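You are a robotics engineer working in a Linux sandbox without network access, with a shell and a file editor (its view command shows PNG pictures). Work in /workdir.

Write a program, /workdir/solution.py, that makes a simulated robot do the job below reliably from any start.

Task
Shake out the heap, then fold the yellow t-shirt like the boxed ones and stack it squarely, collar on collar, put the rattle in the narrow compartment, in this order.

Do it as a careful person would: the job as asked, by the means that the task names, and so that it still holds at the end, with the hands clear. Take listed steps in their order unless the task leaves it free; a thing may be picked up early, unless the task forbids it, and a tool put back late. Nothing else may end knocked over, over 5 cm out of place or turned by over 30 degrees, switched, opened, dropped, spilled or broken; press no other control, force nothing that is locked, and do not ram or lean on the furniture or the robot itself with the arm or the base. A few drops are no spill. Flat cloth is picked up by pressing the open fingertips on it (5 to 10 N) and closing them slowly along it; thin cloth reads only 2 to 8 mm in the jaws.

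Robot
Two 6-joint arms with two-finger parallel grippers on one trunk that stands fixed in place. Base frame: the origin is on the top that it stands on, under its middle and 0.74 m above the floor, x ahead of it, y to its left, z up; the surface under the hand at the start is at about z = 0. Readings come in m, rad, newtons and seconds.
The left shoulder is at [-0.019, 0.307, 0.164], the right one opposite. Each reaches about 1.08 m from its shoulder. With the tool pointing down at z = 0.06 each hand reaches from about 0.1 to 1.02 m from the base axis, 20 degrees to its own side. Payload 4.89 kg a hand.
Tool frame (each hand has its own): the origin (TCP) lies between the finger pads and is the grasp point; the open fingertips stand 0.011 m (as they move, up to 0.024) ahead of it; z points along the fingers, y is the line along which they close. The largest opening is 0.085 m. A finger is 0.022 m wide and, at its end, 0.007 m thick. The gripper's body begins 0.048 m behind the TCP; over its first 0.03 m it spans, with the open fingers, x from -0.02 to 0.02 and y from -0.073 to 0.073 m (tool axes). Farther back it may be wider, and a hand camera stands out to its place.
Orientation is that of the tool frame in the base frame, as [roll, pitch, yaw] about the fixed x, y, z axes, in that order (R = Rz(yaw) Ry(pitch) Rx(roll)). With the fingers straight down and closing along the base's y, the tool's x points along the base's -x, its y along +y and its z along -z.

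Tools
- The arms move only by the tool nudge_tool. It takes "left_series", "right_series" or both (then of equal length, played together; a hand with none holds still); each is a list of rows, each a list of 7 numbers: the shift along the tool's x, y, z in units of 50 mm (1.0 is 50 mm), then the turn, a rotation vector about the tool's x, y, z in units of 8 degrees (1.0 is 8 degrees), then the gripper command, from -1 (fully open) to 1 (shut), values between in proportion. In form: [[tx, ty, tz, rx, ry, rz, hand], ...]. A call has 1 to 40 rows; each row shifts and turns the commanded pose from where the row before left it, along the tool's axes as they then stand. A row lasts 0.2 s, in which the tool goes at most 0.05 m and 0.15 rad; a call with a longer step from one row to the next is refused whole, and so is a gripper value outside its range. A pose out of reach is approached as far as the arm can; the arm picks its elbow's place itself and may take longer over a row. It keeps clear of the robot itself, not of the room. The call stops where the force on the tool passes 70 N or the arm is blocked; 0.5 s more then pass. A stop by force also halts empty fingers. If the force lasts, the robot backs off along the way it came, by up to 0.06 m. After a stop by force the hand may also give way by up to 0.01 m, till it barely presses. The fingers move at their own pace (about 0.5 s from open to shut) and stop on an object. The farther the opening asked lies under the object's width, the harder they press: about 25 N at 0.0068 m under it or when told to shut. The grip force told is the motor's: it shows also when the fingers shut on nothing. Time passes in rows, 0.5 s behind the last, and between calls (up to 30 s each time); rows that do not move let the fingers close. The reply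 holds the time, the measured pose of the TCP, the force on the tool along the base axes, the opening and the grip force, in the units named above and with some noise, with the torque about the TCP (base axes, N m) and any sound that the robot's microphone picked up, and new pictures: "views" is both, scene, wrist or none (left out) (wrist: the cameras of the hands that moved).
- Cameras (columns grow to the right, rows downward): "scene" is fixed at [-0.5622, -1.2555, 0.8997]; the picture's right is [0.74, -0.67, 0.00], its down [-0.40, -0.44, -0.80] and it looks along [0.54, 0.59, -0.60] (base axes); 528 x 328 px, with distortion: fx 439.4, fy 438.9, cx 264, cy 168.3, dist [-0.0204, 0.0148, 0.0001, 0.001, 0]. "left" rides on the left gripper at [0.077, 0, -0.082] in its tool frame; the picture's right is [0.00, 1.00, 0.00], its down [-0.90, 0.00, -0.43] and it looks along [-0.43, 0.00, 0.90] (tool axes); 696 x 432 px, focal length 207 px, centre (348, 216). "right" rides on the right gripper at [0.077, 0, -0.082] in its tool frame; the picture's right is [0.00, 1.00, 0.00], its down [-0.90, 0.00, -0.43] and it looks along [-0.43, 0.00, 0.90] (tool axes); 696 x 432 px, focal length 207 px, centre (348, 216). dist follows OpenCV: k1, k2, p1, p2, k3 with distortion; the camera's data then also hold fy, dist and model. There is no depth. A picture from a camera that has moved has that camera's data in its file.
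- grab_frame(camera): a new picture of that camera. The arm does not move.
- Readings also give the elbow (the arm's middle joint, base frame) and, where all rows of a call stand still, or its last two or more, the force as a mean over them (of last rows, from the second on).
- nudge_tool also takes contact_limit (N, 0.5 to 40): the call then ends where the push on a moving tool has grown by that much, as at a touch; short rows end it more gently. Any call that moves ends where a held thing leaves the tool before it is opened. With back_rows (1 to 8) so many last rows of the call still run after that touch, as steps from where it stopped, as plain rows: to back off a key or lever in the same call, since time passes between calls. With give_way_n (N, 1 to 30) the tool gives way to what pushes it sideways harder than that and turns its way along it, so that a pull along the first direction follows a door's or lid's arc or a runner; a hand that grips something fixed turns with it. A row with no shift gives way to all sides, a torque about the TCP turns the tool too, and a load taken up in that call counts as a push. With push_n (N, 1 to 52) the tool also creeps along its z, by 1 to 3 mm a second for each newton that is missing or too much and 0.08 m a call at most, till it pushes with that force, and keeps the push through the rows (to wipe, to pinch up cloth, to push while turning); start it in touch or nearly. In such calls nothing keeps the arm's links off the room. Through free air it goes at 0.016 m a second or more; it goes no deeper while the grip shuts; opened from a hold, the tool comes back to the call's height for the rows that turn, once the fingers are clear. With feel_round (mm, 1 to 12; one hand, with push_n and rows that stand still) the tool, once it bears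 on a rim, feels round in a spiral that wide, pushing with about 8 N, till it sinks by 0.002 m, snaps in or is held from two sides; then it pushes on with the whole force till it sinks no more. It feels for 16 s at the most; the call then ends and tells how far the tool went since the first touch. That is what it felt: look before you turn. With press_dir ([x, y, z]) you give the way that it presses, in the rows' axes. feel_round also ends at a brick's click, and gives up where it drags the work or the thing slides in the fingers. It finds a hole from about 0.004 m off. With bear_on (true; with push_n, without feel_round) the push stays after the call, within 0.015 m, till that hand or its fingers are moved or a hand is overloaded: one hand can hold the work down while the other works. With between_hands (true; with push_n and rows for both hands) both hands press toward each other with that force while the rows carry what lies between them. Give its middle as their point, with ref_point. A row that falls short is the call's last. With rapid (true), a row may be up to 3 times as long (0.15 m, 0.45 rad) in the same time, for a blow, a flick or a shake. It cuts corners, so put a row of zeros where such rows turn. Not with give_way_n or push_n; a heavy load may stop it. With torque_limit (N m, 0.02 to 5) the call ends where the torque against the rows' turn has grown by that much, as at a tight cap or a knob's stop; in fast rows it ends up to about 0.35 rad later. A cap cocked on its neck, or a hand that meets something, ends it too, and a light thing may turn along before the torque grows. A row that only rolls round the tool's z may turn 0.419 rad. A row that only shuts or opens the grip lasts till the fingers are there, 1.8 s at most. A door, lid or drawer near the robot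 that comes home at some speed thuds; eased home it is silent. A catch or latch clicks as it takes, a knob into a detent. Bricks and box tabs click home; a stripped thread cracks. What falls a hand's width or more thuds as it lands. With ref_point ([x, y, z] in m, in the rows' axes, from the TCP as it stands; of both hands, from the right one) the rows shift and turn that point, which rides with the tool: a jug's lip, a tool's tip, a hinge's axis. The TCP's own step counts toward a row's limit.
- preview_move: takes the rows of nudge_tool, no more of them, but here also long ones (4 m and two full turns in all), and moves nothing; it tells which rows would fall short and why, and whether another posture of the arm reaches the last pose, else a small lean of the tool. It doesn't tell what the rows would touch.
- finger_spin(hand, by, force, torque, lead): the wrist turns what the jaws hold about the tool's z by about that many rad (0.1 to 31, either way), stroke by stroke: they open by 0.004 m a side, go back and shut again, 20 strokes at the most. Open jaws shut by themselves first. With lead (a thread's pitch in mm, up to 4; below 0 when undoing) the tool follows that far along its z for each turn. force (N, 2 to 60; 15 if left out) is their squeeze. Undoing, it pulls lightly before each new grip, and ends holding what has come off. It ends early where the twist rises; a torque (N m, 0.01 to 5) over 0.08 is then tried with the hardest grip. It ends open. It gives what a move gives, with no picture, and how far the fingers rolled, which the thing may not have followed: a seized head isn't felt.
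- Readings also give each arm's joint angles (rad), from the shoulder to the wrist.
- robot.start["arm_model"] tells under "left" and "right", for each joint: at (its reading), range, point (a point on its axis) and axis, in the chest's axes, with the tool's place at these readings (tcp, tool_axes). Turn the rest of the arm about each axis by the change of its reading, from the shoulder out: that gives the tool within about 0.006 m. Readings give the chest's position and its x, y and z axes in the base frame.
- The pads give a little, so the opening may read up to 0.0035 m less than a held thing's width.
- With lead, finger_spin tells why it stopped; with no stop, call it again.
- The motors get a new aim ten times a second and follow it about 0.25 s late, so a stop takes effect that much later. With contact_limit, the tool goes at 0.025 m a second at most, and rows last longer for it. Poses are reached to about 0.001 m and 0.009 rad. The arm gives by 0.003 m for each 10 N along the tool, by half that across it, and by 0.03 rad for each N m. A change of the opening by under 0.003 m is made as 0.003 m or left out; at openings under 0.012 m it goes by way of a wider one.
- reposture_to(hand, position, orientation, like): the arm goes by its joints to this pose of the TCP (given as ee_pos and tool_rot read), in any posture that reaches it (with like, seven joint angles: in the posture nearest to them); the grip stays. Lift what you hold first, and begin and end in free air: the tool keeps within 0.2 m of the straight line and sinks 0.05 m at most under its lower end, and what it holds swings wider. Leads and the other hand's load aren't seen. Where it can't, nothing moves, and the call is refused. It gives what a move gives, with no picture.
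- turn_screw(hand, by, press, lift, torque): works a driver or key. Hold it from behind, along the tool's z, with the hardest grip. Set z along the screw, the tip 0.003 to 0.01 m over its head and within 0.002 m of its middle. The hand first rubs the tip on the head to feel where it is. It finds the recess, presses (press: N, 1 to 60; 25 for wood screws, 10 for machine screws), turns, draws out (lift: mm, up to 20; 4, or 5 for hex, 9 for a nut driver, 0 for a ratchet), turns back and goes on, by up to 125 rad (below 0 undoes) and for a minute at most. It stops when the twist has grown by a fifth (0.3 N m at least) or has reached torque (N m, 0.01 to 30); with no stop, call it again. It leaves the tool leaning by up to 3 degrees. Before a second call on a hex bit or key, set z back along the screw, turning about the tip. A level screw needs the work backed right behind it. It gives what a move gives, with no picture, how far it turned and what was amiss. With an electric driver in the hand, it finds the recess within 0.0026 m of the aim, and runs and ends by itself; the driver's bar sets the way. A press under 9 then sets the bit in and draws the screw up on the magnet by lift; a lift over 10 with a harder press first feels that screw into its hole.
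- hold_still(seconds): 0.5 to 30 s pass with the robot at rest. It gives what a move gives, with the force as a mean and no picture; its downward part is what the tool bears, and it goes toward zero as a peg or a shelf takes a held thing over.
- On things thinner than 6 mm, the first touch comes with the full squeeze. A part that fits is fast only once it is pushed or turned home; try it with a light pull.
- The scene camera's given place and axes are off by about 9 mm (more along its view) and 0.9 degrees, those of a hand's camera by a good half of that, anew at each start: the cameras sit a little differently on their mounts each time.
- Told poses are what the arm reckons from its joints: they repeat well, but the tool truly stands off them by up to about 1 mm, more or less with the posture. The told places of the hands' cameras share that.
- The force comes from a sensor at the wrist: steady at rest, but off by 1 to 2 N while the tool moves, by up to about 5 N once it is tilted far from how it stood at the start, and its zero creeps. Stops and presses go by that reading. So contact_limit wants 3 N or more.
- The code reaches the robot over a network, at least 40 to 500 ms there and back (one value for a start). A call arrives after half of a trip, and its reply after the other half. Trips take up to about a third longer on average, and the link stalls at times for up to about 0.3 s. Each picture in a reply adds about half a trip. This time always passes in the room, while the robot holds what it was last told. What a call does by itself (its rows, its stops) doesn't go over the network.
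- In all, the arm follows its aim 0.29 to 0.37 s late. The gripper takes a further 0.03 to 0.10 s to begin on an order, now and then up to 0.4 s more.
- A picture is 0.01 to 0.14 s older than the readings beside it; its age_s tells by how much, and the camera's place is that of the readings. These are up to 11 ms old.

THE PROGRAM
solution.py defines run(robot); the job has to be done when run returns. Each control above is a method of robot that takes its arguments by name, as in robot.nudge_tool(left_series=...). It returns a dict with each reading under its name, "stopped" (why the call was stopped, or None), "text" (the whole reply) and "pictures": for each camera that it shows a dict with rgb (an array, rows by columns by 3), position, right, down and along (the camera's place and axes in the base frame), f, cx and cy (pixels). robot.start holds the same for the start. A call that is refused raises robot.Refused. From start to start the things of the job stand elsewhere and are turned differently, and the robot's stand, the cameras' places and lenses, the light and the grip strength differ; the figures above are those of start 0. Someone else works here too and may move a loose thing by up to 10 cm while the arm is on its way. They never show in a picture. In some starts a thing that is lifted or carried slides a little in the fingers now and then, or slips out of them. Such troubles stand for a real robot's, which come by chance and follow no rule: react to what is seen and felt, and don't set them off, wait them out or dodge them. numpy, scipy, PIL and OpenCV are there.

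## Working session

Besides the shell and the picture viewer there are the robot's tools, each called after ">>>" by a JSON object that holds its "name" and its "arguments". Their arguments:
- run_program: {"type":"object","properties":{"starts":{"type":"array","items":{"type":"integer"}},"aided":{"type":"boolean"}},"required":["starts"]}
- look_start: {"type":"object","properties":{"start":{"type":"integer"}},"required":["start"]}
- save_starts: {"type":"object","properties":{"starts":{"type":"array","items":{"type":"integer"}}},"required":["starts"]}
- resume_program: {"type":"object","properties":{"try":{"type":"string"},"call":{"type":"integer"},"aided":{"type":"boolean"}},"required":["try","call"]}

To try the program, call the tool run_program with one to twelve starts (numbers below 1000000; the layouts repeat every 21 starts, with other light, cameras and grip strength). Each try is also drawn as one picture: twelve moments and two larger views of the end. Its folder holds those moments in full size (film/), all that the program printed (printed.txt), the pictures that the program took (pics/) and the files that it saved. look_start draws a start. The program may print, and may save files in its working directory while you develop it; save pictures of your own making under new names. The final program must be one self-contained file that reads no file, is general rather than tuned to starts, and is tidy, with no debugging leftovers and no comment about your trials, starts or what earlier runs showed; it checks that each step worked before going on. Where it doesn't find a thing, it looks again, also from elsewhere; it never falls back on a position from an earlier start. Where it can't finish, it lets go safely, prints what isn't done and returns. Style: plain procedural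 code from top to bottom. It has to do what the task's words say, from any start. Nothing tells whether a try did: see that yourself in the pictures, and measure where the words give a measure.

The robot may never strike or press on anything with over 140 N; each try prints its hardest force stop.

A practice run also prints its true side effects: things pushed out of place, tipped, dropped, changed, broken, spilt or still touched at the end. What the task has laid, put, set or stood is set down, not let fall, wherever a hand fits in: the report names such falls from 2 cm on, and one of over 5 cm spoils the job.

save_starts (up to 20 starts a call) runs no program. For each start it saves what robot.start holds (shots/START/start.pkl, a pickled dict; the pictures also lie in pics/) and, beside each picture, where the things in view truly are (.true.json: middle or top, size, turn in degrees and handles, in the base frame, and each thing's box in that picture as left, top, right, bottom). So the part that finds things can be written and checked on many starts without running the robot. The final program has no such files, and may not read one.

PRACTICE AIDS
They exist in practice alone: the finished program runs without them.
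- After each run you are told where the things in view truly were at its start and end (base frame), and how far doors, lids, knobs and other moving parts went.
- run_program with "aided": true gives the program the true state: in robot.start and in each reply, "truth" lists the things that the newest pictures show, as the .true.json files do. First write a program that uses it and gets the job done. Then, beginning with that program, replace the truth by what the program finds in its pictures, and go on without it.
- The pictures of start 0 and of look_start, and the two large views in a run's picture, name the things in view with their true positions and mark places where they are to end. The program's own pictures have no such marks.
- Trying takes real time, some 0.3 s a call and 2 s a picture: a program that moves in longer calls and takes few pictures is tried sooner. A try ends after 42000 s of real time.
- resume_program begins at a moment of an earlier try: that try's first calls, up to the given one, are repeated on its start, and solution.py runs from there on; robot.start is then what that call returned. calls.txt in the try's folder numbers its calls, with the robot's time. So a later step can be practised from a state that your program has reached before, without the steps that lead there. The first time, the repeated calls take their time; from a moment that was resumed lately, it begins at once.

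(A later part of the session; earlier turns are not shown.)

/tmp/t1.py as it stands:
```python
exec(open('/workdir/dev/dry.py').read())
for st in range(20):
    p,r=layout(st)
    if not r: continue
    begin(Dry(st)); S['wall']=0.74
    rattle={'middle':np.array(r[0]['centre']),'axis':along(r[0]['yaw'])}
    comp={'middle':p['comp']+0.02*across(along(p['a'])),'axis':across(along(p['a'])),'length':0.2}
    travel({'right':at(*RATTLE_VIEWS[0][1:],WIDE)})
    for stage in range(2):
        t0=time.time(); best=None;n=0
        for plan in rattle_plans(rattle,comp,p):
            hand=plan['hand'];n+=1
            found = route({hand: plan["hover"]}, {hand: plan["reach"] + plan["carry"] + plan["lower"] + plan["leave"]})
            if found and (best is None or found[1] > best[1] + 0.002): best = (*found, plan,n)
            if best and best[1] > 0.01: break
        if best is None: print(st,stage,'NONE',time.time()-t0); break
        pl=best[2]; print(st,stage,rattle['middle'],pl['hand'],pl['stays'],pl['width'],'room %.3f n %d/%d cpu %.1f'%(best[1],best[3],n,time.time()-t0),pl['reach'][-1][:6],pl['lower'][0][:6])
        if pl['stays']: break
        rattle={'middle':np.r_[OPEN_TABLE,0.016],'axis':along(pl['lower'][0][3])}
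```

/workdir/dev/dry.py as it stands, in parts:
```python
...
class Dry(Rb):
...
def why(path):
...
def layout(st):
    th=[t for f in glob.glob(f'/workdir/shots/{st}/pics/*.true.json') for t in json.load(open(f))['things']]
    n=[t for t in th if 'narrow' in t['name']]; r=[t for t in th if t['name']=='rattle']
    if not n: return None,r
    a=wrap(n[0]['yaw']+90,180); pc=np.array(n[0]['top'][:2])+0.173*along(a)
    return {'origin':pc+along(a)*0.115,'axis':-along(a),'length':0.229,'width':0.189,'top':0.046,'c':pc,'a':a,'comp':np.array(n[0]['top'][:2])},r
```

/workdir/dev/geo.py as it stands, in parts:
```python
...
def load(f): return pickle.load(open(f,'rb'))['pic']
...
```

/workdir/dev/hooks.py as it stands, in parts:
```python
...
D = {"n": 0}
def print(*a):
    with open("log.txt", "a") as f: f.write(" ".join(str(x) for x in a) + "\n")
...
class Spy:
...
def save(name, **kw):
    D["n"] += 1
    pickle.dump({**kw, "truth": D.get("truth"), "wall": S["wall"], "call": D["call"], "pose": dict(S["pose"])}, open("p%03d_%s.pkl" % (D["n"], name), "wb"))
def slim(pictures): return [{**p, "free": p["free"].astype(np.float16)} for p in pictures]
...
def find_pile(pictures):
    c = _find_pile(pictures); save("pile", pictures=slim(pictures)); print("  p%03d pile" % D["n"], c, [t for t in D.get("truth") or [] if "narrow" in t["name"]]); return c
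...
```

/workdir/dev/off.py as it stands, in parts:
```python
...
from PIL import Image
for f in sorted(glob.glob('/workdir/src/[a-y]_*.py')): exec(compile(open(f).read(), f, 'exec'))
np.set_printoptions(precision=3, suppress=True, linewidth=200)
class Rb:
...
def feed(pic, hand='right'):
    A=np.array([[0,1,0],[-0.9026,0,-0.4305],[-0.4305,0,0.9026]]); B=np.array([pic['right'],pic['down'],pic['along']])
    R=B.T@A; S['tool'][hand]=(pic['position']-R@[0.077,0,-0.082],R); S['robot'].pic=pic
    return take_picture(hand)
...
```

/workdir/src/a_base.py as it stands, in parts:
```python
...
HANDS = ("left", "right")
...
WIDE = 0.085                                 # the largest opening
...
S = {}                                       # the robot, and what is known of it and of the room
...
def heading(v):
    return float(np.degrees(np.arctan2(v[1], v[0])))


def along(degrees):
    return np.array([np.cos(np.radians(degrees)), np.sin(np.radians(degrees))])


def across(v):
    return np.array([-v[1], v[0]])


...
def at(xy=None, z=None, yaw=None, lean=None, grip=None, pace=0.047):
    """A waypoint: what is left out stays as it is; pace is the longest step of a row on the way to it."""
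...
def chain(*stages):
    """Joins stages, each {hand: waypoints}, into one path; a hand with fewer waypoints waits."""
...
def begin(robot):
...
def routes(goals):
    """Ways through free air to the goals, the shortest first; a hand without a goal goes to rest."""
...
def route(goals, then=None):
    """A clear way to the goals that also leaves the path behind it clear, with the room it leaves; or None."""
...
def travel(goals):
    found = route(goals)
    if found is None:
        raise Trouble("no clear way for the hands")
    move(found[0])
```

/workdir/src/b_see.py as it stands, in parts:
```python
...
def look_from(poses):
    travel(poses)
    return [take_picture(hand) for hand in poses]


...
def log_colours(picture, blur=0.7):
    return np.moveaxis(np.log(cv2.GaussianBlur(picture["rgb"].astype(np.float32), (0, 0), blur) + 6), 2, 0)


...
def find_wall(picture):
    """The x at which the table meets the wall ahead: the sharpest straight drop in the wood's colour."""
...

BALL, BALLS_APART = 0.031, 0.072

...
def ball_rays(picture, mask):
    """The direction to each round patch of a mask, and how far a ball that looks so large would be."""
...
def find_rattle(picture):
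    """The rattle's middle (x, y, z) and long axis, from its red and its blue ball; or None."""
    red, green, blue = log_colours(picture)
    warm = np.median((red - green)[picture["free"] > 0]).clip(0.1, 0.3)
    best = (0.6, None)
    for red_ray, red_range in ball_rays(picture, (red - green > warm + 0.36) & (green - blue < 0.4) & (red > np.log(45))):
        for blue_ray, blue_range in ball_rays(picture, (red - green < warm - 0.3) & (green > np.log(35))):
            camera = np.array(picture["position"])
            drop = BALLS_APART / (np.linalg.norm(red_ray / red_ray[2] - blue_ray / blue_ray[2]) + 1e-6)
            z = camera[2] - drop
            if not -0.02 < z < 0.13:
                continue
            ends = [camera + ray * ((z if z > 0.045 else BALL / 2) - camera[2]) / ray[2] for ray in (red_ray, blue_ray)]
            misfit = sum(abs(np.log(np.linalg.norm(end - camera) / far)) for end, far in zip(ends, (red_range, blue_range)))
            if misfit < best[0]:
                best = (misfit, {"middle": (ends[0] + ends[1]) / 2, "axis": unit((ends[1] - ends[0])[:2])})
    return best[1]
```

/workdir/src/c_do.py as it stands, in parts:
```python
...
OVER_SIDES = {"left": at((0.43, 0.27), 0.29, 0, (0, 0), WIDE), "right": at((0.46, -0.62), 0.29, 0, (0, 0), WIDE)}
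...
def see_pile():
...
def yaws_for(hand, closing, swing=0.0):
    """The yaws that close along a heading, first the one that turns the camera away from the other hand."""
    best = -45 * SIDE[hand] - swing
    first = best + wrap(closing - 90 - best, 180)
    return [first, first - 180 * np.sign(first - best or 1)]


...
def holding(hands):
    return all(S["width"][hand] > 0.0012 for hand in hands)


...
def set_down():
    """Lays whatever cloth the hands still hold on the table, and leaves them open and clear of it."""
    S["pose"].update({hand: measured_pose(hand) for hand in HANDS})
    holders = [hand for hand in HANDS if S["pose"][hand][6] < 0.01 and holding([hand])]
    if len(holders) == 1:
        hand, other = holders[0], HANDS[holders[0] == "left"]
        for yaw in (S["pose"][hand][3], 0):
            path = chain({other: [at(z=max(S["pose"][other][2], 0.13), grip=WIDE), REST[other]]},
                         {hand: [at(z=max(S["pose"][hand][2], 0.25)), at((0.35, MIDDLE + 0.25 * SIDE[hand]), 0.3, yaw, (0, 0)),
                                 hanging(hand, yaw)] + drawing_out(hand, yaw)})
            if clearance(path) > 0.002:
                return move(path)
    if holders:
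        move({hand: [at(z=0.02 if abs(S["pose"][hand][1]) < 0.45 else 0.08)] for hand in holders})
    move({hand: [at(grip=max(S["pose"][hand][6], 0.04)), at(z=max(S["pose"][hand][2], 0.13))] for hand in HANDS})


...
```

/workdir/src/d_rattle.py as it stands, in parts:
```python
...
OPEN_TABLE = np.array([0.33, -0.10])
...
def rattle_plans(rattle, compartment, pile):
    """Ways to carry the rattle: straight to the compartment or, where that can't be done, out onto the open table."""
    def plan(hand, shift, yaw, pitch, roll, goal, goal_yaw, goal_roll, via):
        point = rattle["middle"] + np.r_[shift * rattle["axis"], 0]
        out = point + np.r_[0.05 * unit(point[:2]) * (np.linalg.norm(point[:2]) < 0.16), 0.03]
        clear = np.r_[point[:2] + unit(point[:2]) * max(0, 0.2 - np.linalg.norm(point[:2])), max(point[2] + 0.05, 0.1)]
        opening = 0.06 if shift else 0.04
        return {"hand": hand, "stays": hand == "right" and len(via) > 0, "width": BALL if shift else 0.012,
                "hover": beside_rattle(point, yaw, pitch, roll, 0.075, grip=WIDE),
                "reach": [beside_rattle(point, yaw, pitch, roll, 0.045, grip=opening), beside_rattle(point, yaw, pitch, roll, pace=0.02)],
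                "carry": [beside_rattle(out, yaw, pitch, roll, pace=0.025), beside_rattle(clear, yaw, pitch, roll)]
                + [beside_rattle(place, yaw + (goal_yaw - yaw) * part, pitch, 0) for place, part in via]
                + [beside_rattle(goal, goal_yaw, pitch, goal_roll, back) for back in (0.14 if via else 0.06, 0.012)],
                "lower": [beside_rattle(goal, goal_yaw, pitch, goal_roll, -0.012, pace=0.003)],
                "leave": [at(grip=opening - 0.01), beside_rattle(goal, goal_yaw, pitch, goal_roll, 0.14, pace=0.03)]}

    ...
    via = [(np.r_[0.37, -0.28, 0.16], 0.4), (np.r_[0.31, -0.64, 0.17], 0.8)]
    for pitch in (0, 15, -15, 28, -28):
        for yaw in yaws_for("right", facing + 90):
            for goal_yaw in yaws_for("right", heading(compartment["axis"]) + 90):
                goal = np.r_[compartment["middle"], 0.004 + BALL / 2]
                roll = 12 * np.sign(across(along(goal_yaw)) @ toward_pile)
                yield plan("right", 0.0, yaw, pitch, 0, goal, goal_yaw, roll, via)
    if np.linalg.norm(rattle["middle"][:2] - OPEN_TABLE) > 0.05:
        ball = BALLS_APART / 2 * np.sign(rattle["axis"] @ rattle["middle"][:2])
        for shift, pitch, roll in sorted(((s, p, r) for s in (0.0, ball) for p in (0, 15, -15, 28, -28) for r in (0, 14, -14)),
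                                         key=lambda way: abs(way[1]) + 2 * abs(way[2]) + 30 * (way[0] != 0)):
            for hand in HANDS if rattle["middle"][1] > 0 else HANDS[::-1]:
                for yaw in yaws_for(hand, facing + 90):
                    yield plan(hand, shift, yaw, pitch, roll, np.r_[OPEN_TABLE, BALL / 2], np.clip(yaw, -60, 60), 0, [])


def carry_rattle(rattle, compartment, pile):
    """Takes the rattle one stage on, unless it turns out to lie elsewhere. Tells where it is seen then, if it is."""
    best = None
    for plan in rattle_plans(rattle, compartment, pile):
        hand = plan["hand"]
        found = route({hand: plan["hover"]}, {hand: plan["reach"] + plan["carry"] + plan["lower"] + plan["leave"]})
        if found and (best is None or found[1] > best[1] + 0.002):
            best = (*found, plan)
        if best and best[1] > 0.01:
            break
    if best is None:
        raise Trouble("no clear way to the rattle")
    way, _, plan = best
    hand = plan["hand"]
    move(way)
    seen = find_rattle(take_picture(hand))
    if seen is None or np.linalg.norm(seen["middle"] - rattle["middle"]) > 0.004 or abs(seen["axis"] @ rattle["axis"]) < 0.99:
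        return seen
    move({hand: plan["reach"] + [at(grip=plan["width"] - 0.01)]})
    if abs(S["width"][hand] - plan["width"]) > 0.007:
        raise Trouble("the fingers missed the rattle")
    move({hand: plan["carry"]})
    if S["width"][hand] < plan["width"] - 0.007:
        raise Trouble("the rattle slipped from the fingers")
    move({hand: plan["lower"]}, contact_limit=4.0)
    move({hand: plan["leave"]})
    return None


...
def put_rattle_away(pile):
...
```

```bash
cd /workdir; cat > /tmp/t2.py <<'EOF'
exec(open('/workdir/dev/dry.py').read())
st=int(sys.argv[1])
p,r=layout(st)
begin(Dry(st)); S['wall']=0.74
rattle={'middle':np.array(r[0]['centre']),'axis':along(r[0]['yaw'])}
comp={'middle':p['comp']+0.02*across(along(p['a'])),'axis':across(along(p['a'])),'length':0.2}
travel({'right':at(*RATTLE_VIEWS[0][1:],WIDE)})
res=[]
for plan in rattle_plans(rattle,comp,p):
    hand=plan['hand']
    if plan['stays']: continue
    w=chain(list(routes({hand:plan['hover']}))[3],{hand: plan["reach"] + plan["carry"] + plan["lower"] + plan["leave"]})
    t=why(w); res.append((float(t.split()[0]) if t[0]!='r' else -1,hand,plan['width'],plan['reach'][-1][:6],t))
for x in sorted(res,key=lambda x:-x[0])[:16]: print(*x[1:])
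EOF
python /tmp/t2.py 1 | cut -c1-230; python /tmp/t2.py 2 | cut -c1-230
```

```text
left 0.031 [  0.055   0.132   0.008  39.507 -30.423  -6.209] -0.006 self left at [  0.077   0.182   0.092  39.507 -30.423  -6.209   0.06 ]
left 0.031 [   0.055    0.132    0.008 -140.493  -30.423   -6.209] -0.006 self left at [   0.077    0.182    0.092 -140.493  -30.423   -6.209    0.06 ]
right 0.031 [ 0.06   0.136  0.008 34.148  4.216 19.968] -0.029 room right ball 18 [-0.024  0.024  0.173  0.028] at [ 0.054  0.111  0.078 34.148  4.216 19.968  0.085]
right 0.012 [ 0.029  0.114  0.007 36.    -8.229 11.326] -0.031 arms (np.int64(2), np.int64(19)) at [array([  0.42,   0.36,   0.2 , -10.  ,   0.  ,   0.  ]), array([ 0.05 ,  0.195,  0.091, 36.   , -8.229, 11.326])]
left 0.012 [  0.025   0.111   0.008  39.507 -30.423  -6.209] -0.034 self left at [  0.047   0.192   0.092  39.507 -30.423  -6.209   0.04 ]
left 0.012 [   0.025    0.111    0.008 -140.493  -30.423   -6.209] -0.034 self left at [   0.047    0.192    0.092 -140.493  -30.423   -6.209    0.04 ]
right 0.031 [ 0.058  0.135  0.007 36.    -8.229 11.326] -0.034 arms (np.int64(2), np.int64(19)) at [array([  0.42,   0.36,   0.2 , -10.  ,   0.  ,   0.  ]), array([ 0.079,  0.183,  0.064, 36.   , -8.229, 11.326])]
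right 0.012 [ 0.031  0.115  0.008 34.148  4.216 19.968] -0.037 room right ball 18 [-0.053  0.003  0.225  0.028] at [ 0.025  0.089  0.13  34.148  4.216 19.968  0.085]
right 0.012 [ 0.03   0.112  0.007 36.     0.     0.   ] -0.038 arms (np.int64(2), np.int64(19)) at [array([  0.42,   0.36,   0.2 , -10.  ,   0.  ,   0.  ]), array([ 0.052,  0.193,  0.091, 36.   ,  0.   ,  0.   ])]
right 0.012 [  0.031   0.11    0.007  36.      8.229 -11.326] -0.041 arms (np.int64(2), np.int64(19)) at [array([  0.42,   0.36,   0.2 , -10.  ,   0.  ,   0.  ]), array([  0.053,   0.191,   0.091,  36.   ,   8.229, -11.326])]
left 0.031 [ 0.06   0.136  0.008 34.148  4.216 19.968] -0.043 room left ball 6 [-0.005  0.543  0.566  0.08 ] at [ 0.082  0.186  0.092 34.148  4.216 19.968  0.06 ]
right 0.031 [ 0.061  0.135  0.007 36.    12.135  8.817] -0.044 room right ball 10 [-0.014 -0.015  0.254  0.055] at [ 0.061  0.135  0.007 36.    12.135  8.817  0.06 ]
left 0.031 [  0.056   0.133   0.008  37.852 -20.293   2.161] -0.044 room left ball 6 [-0.122  0.544  0.527  0.08 ] at [  0.078   0.183   0.092  37.852 -20.293   2.161   0.06 ]
left 0.031 [   0.06     0.136    0.008 -145.852    4.216   19.968] -0.044 room left ball 6 [-0.005  0.544  0.566  0.08 ] at [   0.082    0.186    0.092 -145.852    4.216   19.968    0.06 ]
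left 0.031 [   0.056    0.133    0.008 -142.148  -20.293    2.161] -0.044 room left ball 6 [-0.122  0.544  0.527  0.08 ] at [   0.078    0.183    0.092 -142.148  -20.293    2.161    0.06 ]
left 0.031 [   0.061    0.137    0.008 -147.507   15.306   27.015] -0.045 room left ball 15 [-0.017 -0.001  0.273  0.055] at [   0.054    0.124    0.034 -147.507   15.306   27.015    0.06 ]
left 0.031 [  0.075   0.152   0.008  28.507 -31.048  -0.29 ] 0.004 room left ball 6 [-0.096  0.496  0.552  0.08 ] at [  0.088   0.177   0.092  28.507 -31.048  -0.29    0.06 ]
left 0.031 [   0.075    0.152    0.008 -151.493  -31.048   -0.29 ] 0.004 room left ball 6 [-0.097  0.496  0.552  0.08 ] at [   0.088    0.177    0.092 -151.493  -31.048   -0.29     0.06 ]
left 0.031 [  0.076   0.15    0.008  25.    -25.377 -11.833] -0.011 self left at [  0.089   0.175   0.092  25.    -25.377 -11.833   0.06 ]
left 0.031 [   0.076    0.15     0.008 -155.     -25.377  -11.833] -0.011 self left at [   0.089    0.175    0.092 -155.     -25.377  -11.833    0.06 ]
left 0.012 [  0.042   0.137   0.008  28.507 -31.048  -0.29 ] -0.017 room left ball 6 [-0.129  0.517  0.532  0.08 ] at [  0.06    0.189   0.092  28.507 -31.048  -0.29    0.04 ]
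left 0.012 [   0.042    0.137    0.008 -151.493  -31.048   -0.29 ] -0.017 room left ball 6 [-0.129  0.517  0.532  0.08 ] at [   0.06     0.189    0.092 -151.493  -31.048   -0.29     0.04 ]
right 0.031 [  0.081   0.155   0.008 203.148   7.949  18.796] -0.020 arms (np.int64(2), np.int64(20)) at [array([  0.42,   0.36,   0.2 , -10.  ,   0.  ,   0.  ]), array([  0.094,   0.18 ,   0.092, 203.148,   7.949,  18.796])]
right 0.031 [ 0.081  0.155  0.008 23.148  7.949 18.796] -0.020 arms (np.int64(2), np.int64(19)) at [array([  0.42,   0.36,   0.2 , -10.  ,   0.  ,   0.  ]), array([ 0.094,  0.18 ,  0.092, 23.148,  7.949, 18.796])]
right 0.012 [  0.048   0.14    0.008 203.148   7.949  18.796] -0.030 room right ball 10 [ 0.001 -0.02   0.249  0.055] at [  0.059   0.171   0.028 203.148   7.949  18.796   0.04 ]
right 0.012 [ 0.048  0.14   0.008 23.148  7.949 18.796] -0.030 room right ball 10 [ 0.001 -0.02   0.249  0.055] at [ 0.059  0.171  0.028 23.148  7.949 18.796  0.04 ]
right 0.031 [ 0.079  0.154  0.007 25.    -5.917 12.688] -0.030 arms (np.int64(2), np.int64(19)) at [array([  0.42,   0.36,   0.2 , -10.  ,   0.  ,   0.  ]), array([ 0.092,  0.179,  0.091, 25.   , -5.917, 12.688])]
right 0.031 [  0.079   0.154   0.007 205.     -5.917  12.688] -0.030 arms (np.int64(2), np.int64(20)) at [array([  0.42,   0.36,   0.2 , -10.  ,   0.  ,   0.  ]), array([  0.092,   0.179,   0.091, 205.   ,  -5.917,  12.688])]
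left 0.031 [  0.077   0.153   0.008  26.852 -19.508   5.993] -0.031 room left ball 6 [-0.088  0.531  0.547  0.08 ] at [  0.09    0.178   0.092  26.852 -19.508   5.993   0.06 ]
left 0.031 [   0.077    0.153    0.008 -153.148  -19.508    5.993] -0.031 room left ball 6 [-0.088  0.531  0.547  0.08 ] at [   0.09     0.178    0.092 -153.148  -19.508    5.993    0.06 ]
right 0.012 [ 0.046  0.139  0.007 25.    -5.917 12.688] -0.037 arms (np.int64(2), np.int64(19)) at [array([  0.42,   0.36,   0.2 , -10.  ,   0.  ,   0.  ]), array([ 0.063,  0.189,  0.064, 25.   , -5.917, 12.688])]
right 0.012 [  0.046   0.139   0.007 205.     -5.917  12.688] -0.037 arms (np.int64(2), np.int64(20)) at [array([  0.42,   0.36,   0.2 , -10.  ,   0.  ,   0.  ]), array([  0.063,   0.189,   0.064, 205.   ,  -5.917,  12.688])]
```

```bash
cd /workdir; python - <<'EOF'
p='src/d_rattle.py'; s=open(p).read()
old=s[s.index('        out = point + np.r_[0.05'):s.index('        opening = 0.06 if')]
s=s.replace(old,'''        out, clear = point + (0.04, 0, 0.03), np.r_[max(point[0], 0.22), point[1], max(point[2] + 0.05, 0.08)]
''')
old=s[s.index('        ball = BALLS_APART / 2 * np.sign'):s.index('def carry_rattle')]
s=s.replace(old,'''        ball = BALLS_APART / 2
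        ways = [(shift, twist, pitch, roll) for shift, twists in ((0.0, [0]), (ball, [0, 25, -25]), (-ball, [0, 25, -25]))
                for twist in twists for pitch in (0, 15, -15, 28, -28) + (42, -42) * (shift != 0) for roll in (0, 14, -14)]
        for shift, twist, pitch, roll in sorted(ways, key=lambda way: np.abs(way) @ (800, 1, 1, 2)):
            for hand in HANDS if rattle["middle"][1] > 0 else HANDS[::-1]:
                for yaw in yaws_for(hand, facing + twist + 90):
                    yield plan(hand, shift, yaw, pitch, roll, np.r_[OPEN_TABLE, BALL / 2], np.clip(yaw, -60, 60), 0, [])


''')
s=s.replace('''        found = route({hand: plan["hover"]}, {hand''','''        found = route({hand: plan["hover"]}, {hand''')
open(p,'w').write(s)
EOF
python /tmp/t1.py | grep " 0 "
```

```text
0 0 [ 0.109 -0.004  0.016] right False 0.031 room 0.017 n 81/81 cpu 4.6 [  0.125   0.026   0.007  62.     -7.042 -13.244] [  0.327  -0.105  -0.005  60.     -7.5   -12.99 ]
1 0 [0.03  0.112 0.016] right False 0.012 room 0.017 n 72/72 cpu 4.3 [  0.027   0.112   0.008 217.852 -20.293   2.161] [ 0.333 -0.095 -0.005 60.     7.5   12.99 ]
2 0 [0.047 0.137 0.016] right False 0.012 room 0.011 n 40/40 cpu 2.8 [  0.046   0.139   0.007 205.     -5.917  12.688] [ 0.33  -0.1   -0.005 60.     0.     0.   ]
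3 0 [0.102 0.063 0.016] right True 0.012 room 0.016 n 14/14 cpu 1.2 [  0.099   0.06    0.008  53.    -16.851 -22.362] [   0.084   -0.646    0.001 -105.998   19.602   23.067]
4 0 [ 0.108 -0.035  0.016] right False 0.031 room 0.024 n 74/74 cpu 5.4 [   0.1     -0.068    0.007 -104.       3.629   14.554] [  0.327  -0.095  -0.005 -60.     -7.5    12.99 ]
5 0 [0.059 0.137 0.016] left False 0.012 room 0.020 n 41/41 cpu 2.9 [  0.058   0.141   0.008 -73.     -8.186  26.777] [  0.325  -0.091  -0.003 -60.    -14.     24.249]
6 0 [ 0.006 -0.093  0.016] right False 0.012 room 0.016 n 33/33 cpu 2.9 [ 0.005 -0.091  0.007 16.    -3.859 13.458] [ 0.33  -0.1   -0.005 16.     0.     0.   ]
8 0 [0.073 0.144 0.016] left False 0.012 room 0.022 n 105/105 cpu 7.2 [  0.069   0.146   0.008   0.507 -27.55   14.32 ] [  0.32   -0.099  -0.003  -3.    -27.962   1.465]
9 0 [0.065 0.129 0.016] left False 0.012 room 0.017 n 105/105 cpu 8.1 [  0.061   0.131   0.008   2.507 -28.033  13.35 ] [  0.32   -0.1    -0.003  -1.    -27.996   0.489]
11 0 [0.045 0.112 0.016] right False 0.031 room 0.010 n 91/91 cpu 6.8 [ 0.078  0.127  0.007 49.     0.     0.   ] [ 0.33  -0.1   -0.005 49.     0.     0.   ]
12 0 [ 0.083 -0.029  0.016] right False 0.012 room 0.011 n 45/45 cpu 3.6 [ 0.083 -0.025  0.008 92.    -0.977 27.983] [ 0.335 -0.091 -0.003 60.    14.    24.249]
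13 0 [0.107 0.057 0.016] right False 0.031 room 0.010 n 55/55 cpu 4.1 [  0.091   0.089   0.007 117.      0.      0.   ] [ 0.33  -0.1   -0.005 60.     0.     0.   ]
14 0 [0.105 0.062 0.016] right True 0.012 room 0.022 n 6/6 cpu 0.6 [  0.105   0.06    0.007  96.      1.568 -14.918] [  0.066  -0.649  -0.    -98.414  14.168  12.843]
15 0 [0.05  0.136 0.016] left False 0.031 room 0.016 n 317/317 cpu 19.6 [   0.071    0.17     0.008 -127.507    5.143   30.621] [  0.325  -0.091  -0.003 -60.    -14.     24.249]
16 0 [ 0.105 -0.037  0.016] right False 0.031 room 0.027 n 82/82 cpu 6.3 [   0.097   -0.07     0.007 -103.       3.374   14.616] [  0.327  -0.095  -0.005 -60.     -7.5    12.99 ]
17 0 [0.096 0.118 0.016] right True 0.012 room 0.020 n 2/2 cpu 0.2 [ 0.096  0.118  0.007 56.     0.     0.   ] [  0.038  -0.644  -0.001 -87.     11.984   0.628]
18 0 [0.103 0.037 0.016] right False 0.031 room 0.028 n 83/83 cpu 5.9 [  0.101   0.071   0.007  94.      1.046 -14.963] [  0.327  -0.105  -0.005  60.     -7.5   -12.99 ]
19 0 [0.104 0.077 0.016] right True 0.012 room 0.017 n 6/6 cpu 0.7 [  0.105   0.075   0.007 118.      7.042 -13.244] [  0.017  -0.643  -0.    -85.414  10.916  15.701]
```

```bash
cd /workdir; python - <<'EOF'
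p='src/d_rattle.py'; s=open(p).read()
s=s.replace('np.clip(yaw, -60, 60), 0, [])','np.clip(yaw, -60, 60), roll, [])')
open(p,'w').write(s)
p='src/c_do.py'; s=open(p).read()
s=s.replace('''    holders = [hand for hand in HANDS if S["pose"][hand][6] < 0.01 and holding([hand])]''','''    holders = [hand for hand in HANDS if S["pose"][hand][6] < min(0.025, S["width"][hand] - 0.0012)]''')
open(p,'w').write(s)
EOF
cat >> dev/hooks.py <<'EOF'
_find_rattle, _find_compartment = find_rattle, find_compartment
def true(name): return [{k: v for k, v in t.items() if k in ("centre", "top", "yaw", "tilt")} for t in D.get("truth") or [] if name in t["name"]]
def find_rattle(picture):
    r = _find_rattle(picture); save("rattle", pic=slim([picture])[0]); print("  p%03d rattle" % D["n"], r and (r["middle"], round(heading(r["axis"]))), true("rattle")); return r
def find_compartment(picture, pile):
    r = _find_compartment(picture, pile); save("comp", pic=slim([picture])[0], pile=pile); print("  p%03d comp" % D["n"], r, true("narrow")); return r
def start_no():
    import os
    return int(os.getcwd().split("start")[-1])
EOF
cat > dev/e7.py <<'EOF'
def run(robot):
    begin(Spy(robot))
    try:
        pictures = look_from(OVER_SIDES); S["wall"] = find_wall(pictures[0]) - 0.003; print("wall", S["wall"])
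        pile = see_pile()
        put_rattle_away(pile)
        print("DONE")
        travel({})
    except Exception:
        print(traceback.format_exc())
EOF
cat dev/mk.sh; sh dev/mk.sh e7; python - <<'EOF'
exec(open('/workdir/dev/off.py').read())
for st in range(6):
    d=pickle.load(open(f'runs/008_start{st}/p001_pile.pkl','rb')); P=d['pictures']; pile=find_pile(P)
    print([find_compartment(p,pile) for p in P],[t['top'] for t in d['truth'] if 'narrow' in t['name']])
begin(Rb(0)); d=pickle.load(open(glob.glob('runs/003_start0/p006*')[0],'rb')); print(find_rattle(feed(d['pic'],'left')))
EOF
```

```text
cd /workdir; cat src/[a-y]_*.py dev/hooks.py dev/$1.py > solution.py
[{'middle': array([ 0.042, -0.756]), 'axis': array([ 0., -1.]), 'length': np.float64(0.20400000000000018)}, {'middle': array([ 0.043, -0.755]), 'axis': array([ 0., -1.]), 'length': np.float64(0.20400000000000018)}] [[0.045, -0.776, 0.004]]
[{'middle': array([ 0.007, -0.656]), 'axis': array([0.168, 0.986]), 'length': np.float64(0.19800000000000018)}, {'middle': array([ 0.007, -0.657]), 'axis': array([0.165, 0.986]), 'length': np.float64(0.20400000000000018)}] [[0.007, -0.677, 0.004]]
[{'middle': array([ 0.064, -0.656]), 'axis': array([0.025, 1.   ]), 'length': np.float64(0.19800000000000018)}, {'middle': array([ 0.063, -0.66 ]), 'axis': array([0.02, 1.  ]), 'length': np.float64(0.2100000000000002)}] [[0.067, -0.681, 0.004]]
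[{'middle': array([ 0.076, -0.653]), 'axis': array([0.325, 0.946]), 'length': np.float64(0.20400000000000018)}, {'middle': array([ 0.076, -0.655]), 'axis': array([0.328, 0.945]), 'length': np.float64(0.2100000000000002)}] [[0.071, -0.673, 0.004]]
[{'middle': array([ 0.047, -0.707]), 'axis': array([0.192, 0.981]), 'length': np.float64(0.2100000000000002)}, {'middle': array([ 0.048, -0.707]), 'axis': array([0.193, 0.981]), 'length': np.float64(0.20400000000000018)}] [[0.046, -0.728, 0.004]]
[{'middle': array([ 0.068, -0.654]), 'axis': array([ 0.068, -0.998]), 'length': np.float64(0.20400000000000018)}, {'middle': array([ 0.069, -0.661]), 'axis': array([ 0.075, -0.997]), 'length': np.float64(0.2100000000000002)}] [[0.077, -0.684, 0.004]]
None
```

```bash
cd /workdir; python - <<'EOF'
exec(open('/workdir/dev/off.py').read())
begin(Rb(0)); d=pickle.load(open(glob.glob('runs/003_start0/p006*')[0],'rb')); p=feed(d['pic'],'left')
red,green,blue=log_colours(p); warm=np.median((red-green)[p['free']>0]); print(warm)
for n,(c,r) in {'red':(309,190),'blue':(275,174),'handle':(292,181),'wood':(350,220)}.items(): print(n,p['rgb'][r,c],(red-green)[r,c],(green-blue)[r,c])
print(ball_rays(p,(red - green > warm + 0.36) & (green - blue < 0.4) & (red > np.log(45))))
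print(ball_rays(p,(red - green < warm - 0.3) & (green > np.log(35))))
print(np.linalg.norm(p['position']-[0.109,-0.004,0.016]))
EOF
```

```text
0.19237018
red [232 137 118] 0.5463195 0.15298367
blue [103 134 136] -0.24727774 -0.008004665
handle [208 154 106] 0.29282045 0.37537384
wood [221 187 143] 0.16241598 0.26045513
[(array([-0.433, -0.176, -0.884]), np.float64(0.5410847248628083))]
[(array([-0.561,  0.735, -0.381]), np.float64(0.2066692209064464)), (array([-0.492, -0.321, -0.809]), np.float64(0.5411989420541884)), (array([-0.252, -0.846, -0.469]), np.float64(0.7857986466922129))]
0.4190223976161585
```

```bash
cd /workdir; python - <<'EOF'
p='src/b_see.py'; s=open(p).read()
old=s[s.index('    warm = np.median((red - green)'):s.index('            camera = np.array(picture["position"])')]
s=s.replace(old,'''    rosy, warm = [tint - np.median(tint[picture["free"] > 0]) for tint in (red + blue - 2 * green, red - green)]
    best = (0.7, None)
    for red_ray, red_range in ball_rays(picture, (rosy > 0.25) & (warm > 0.15) & (red > np.log(45))):
        for blue_ray, blue_range in ball_rays(picture, (warm < -0.25) & (green > np.log(35))):
''')
open(p,'w').write(s)
EOF
python - <<'EOF'
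exec(open('/workdir/dev/off.py').read())
begin(Rb(0)); d=pickle.load(open(glob.glob('runs/003_start0/p006*')[0],'rb')); p=feed(d['pic'],'left'); print(find_rattle(p))
red,green,blue=log_colours(p)
rosy, warm = [tint - np.median(tint[p["free"] > 0]) for tint in (red + blue - 2 * green, red - green)]
print(ball_rays(p,(rosy > 0.25) & (warm > 0.15) & (red > np.log(45))),ball_rays(p,(warm < -0.25) & (green > np.log(35))))
for st in range(6):
    d=pickle.load(open(f'runs/008_start{st}/p004_cloth.pkl','rb')); print([find_rattle(p) for p in d['pictures']],layout_:=[t['centre'] for t in d['truth'] if 'rattle' in t['name']])
    d=pickle.load(open(f'runs/008_start{st}/p001_pile.pkl','rb')); print([find_rattle(p) for p in d['pictures']])
EOF
sh dev/mk.sh e7
```

```text
{'middle': array([ 0.11 , -0.002,  0.016]), 'axis': array([-0.479, -0.878])}
[(array([-0.442, -0.177, -0.879]), np.float64(0.3851151864779977))] [(array([-0.563,  0.738, -0.372]), np.float64(0.17549839508285295)), (array([-0.492, -0.32 , -0.81 ]), np.float64(0.5043168981891283)), (array([-0.229, -0.842, -0.489]), np.float64(0.39901952631828236))]
[{'middle': array([0.145, 0.011, 0.058]), 'axis': array([-0.484, -0.875])}, {'middle': array([ 0.108, -0.002,  0.016]), 'axis': array([-0.508, -0.861])}] [[0.109, -0.004, 0.016]]
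[None, None]
[{'middle': array([0.075, 0.12 , 0.061]), 'axis': array([-0.825, -0.565])}, None] [[0.03, 0.112, 0.016]]
[None, None]
[{'middle': array([0.091, 0.142, 0.064]), 'axis': array([-0.911, -0.413])}, None] [[0.047, 0.137, 0.016]]
[None, None]
[{'middle': array([0.142, 0.074, 0.065]), 'axis': array([-0.631, -0.775])}, None] [[0.102, 0.063, 0.016]]
[None, None]
[{'middle': array([ 0.14 , -0.017,  0.058]), 'axis': array([-0.271, -0.963])}, {'middle': array([ 0.11 , -0.033,  0.016]), 'axis': array([-0.261, -0.965])}] [[0.108, -0.035, 0.016]]
[None, None]
[{'middle': array([0.057, 0.137, 0.016]), 'axis': array([ 0.245, -0.97 ])}, None] [[0.059, 0.137, 0.016]]
[None, None]
```

```bash
cd /workdir; sed -i 's/BALL, BALLS_APART = 0.031, 0.072/BALL, BALLS_APART = 0.031, 0.078/; s/z if z > 0.045 else BALL/z if z > 0.055 else BALL/' src/b_see.py; python - <<'EOF'
exec(open('/workdir/dev/off.py').read().replace("exec(compile(open(f).read(), f, 'exec'))","exec(compile(open(f).read().replace('best = (misfit, {','best = (misfit, {\"z\":z,\"mis\":misfit,\"d\":np.linalg.norm(ends[0]-ends[1]),'), f, 'exec'))"))
begin(Rb(0)); d=pickle.load(open(glob.glob('runs/003_start0/p006*')[0],'rb')); p=feed(d['pic'],'left'); print(find_rattle(p))
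for st in range(6):
    d=pickle.load(open(f'runs/008_start{st}/p004_cloth.pkl','rb')); print([find_rattle(p) for p in d['pictures']],[t['centre'] for t in d['truth'] if 'rattle' in t['name']])
EOF
sh dev/mk.sh e7
```

```text
{'z': np.float64(0.014729992083929055), 'mis': np.float64(0.1872074192539398), 'd': np.float64(0.07783046315522146), 'middle': array([ 0.11 , -0.002,  0.016]), 'axis': array([-0.479, -0.878])}
[{'z': np.float64(0.02871547923109058), 'mis': np.float64(0.2757343123001121), 'd': np.float64(0.08075023963410137), 'middle': array([ 0.11 , -0.009,  0.016]), 'axis': array([-0.484, -0.875])}, {'z': np.float64(0.001836487377651963), 'mis': np.float64(0.1178687869744847), 'd': np.float64(0.07529295310204998), 'middle': array([ 0.108, -0.002,  0.016]), 'axis': array([-0.508, -0.861])}] [[0.109, -0.004, 0.016]]
[{'z': np.float64(0.03289882409362743), 'mis': np.float64(0.25593910807992953), 'd': np.float64(0.08169056274590605), 'middle': array([0.028, 0.112, 0.016]), 'axis': array([-0.825, -0.565])}, None] [[0.03, 0.112, 0.016]]
[{'z': np.float64(0.03635042294834234), 'mis': np.float64(0.255347912135388), 'd': np.float64(0.08258268857646497), 'middle': array([0.042, 0.137, 0.016]), 'axis': array([-0.911, -0.413])}, None] [[0.047, 0.137, 0.016]]
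[{'z': np.float64(0.037330255062239415), 'mis': np.float64(0.13473344069109414), 'd': np.float64(0.08277791440252677), 'middle': array([0.1  , 0.059, 0.016]), 'axis': array([-0.631, -0.775])}, None] [[0.102, 0.063, 0.016]]
[{'z': np.float64(0.02952208540205431), 'mis': np.float64(0.25594076077414885), 'd': np.float64(0.08097712870986619), 'middle': array([ 0.104, -0.041,  0.016]), 'axis': array([-0.271, -0.963])}, {'z': np.float64(0.0018014505032293848), 'mis': np.float64(0.12801817801357582), 'd': np.float64(0.07531551875161731), 'middle': array([ 0.11 , -0.033,  0.016]), 'axis': array([-0.261, -0.965])}] [[0.108, -0.035, 0.016]]
[{'z': np.float64(0.004695435931300507), 'mis': np.float64(0.15079188992057443), 'd': np.float64(0.07585772728633389), 'middle': array([0.057, 0.137, 0.016]), 'axis': array([ 0.245, -0.97 ])}, None] [[0.059, 0.137, 0.016]]
```

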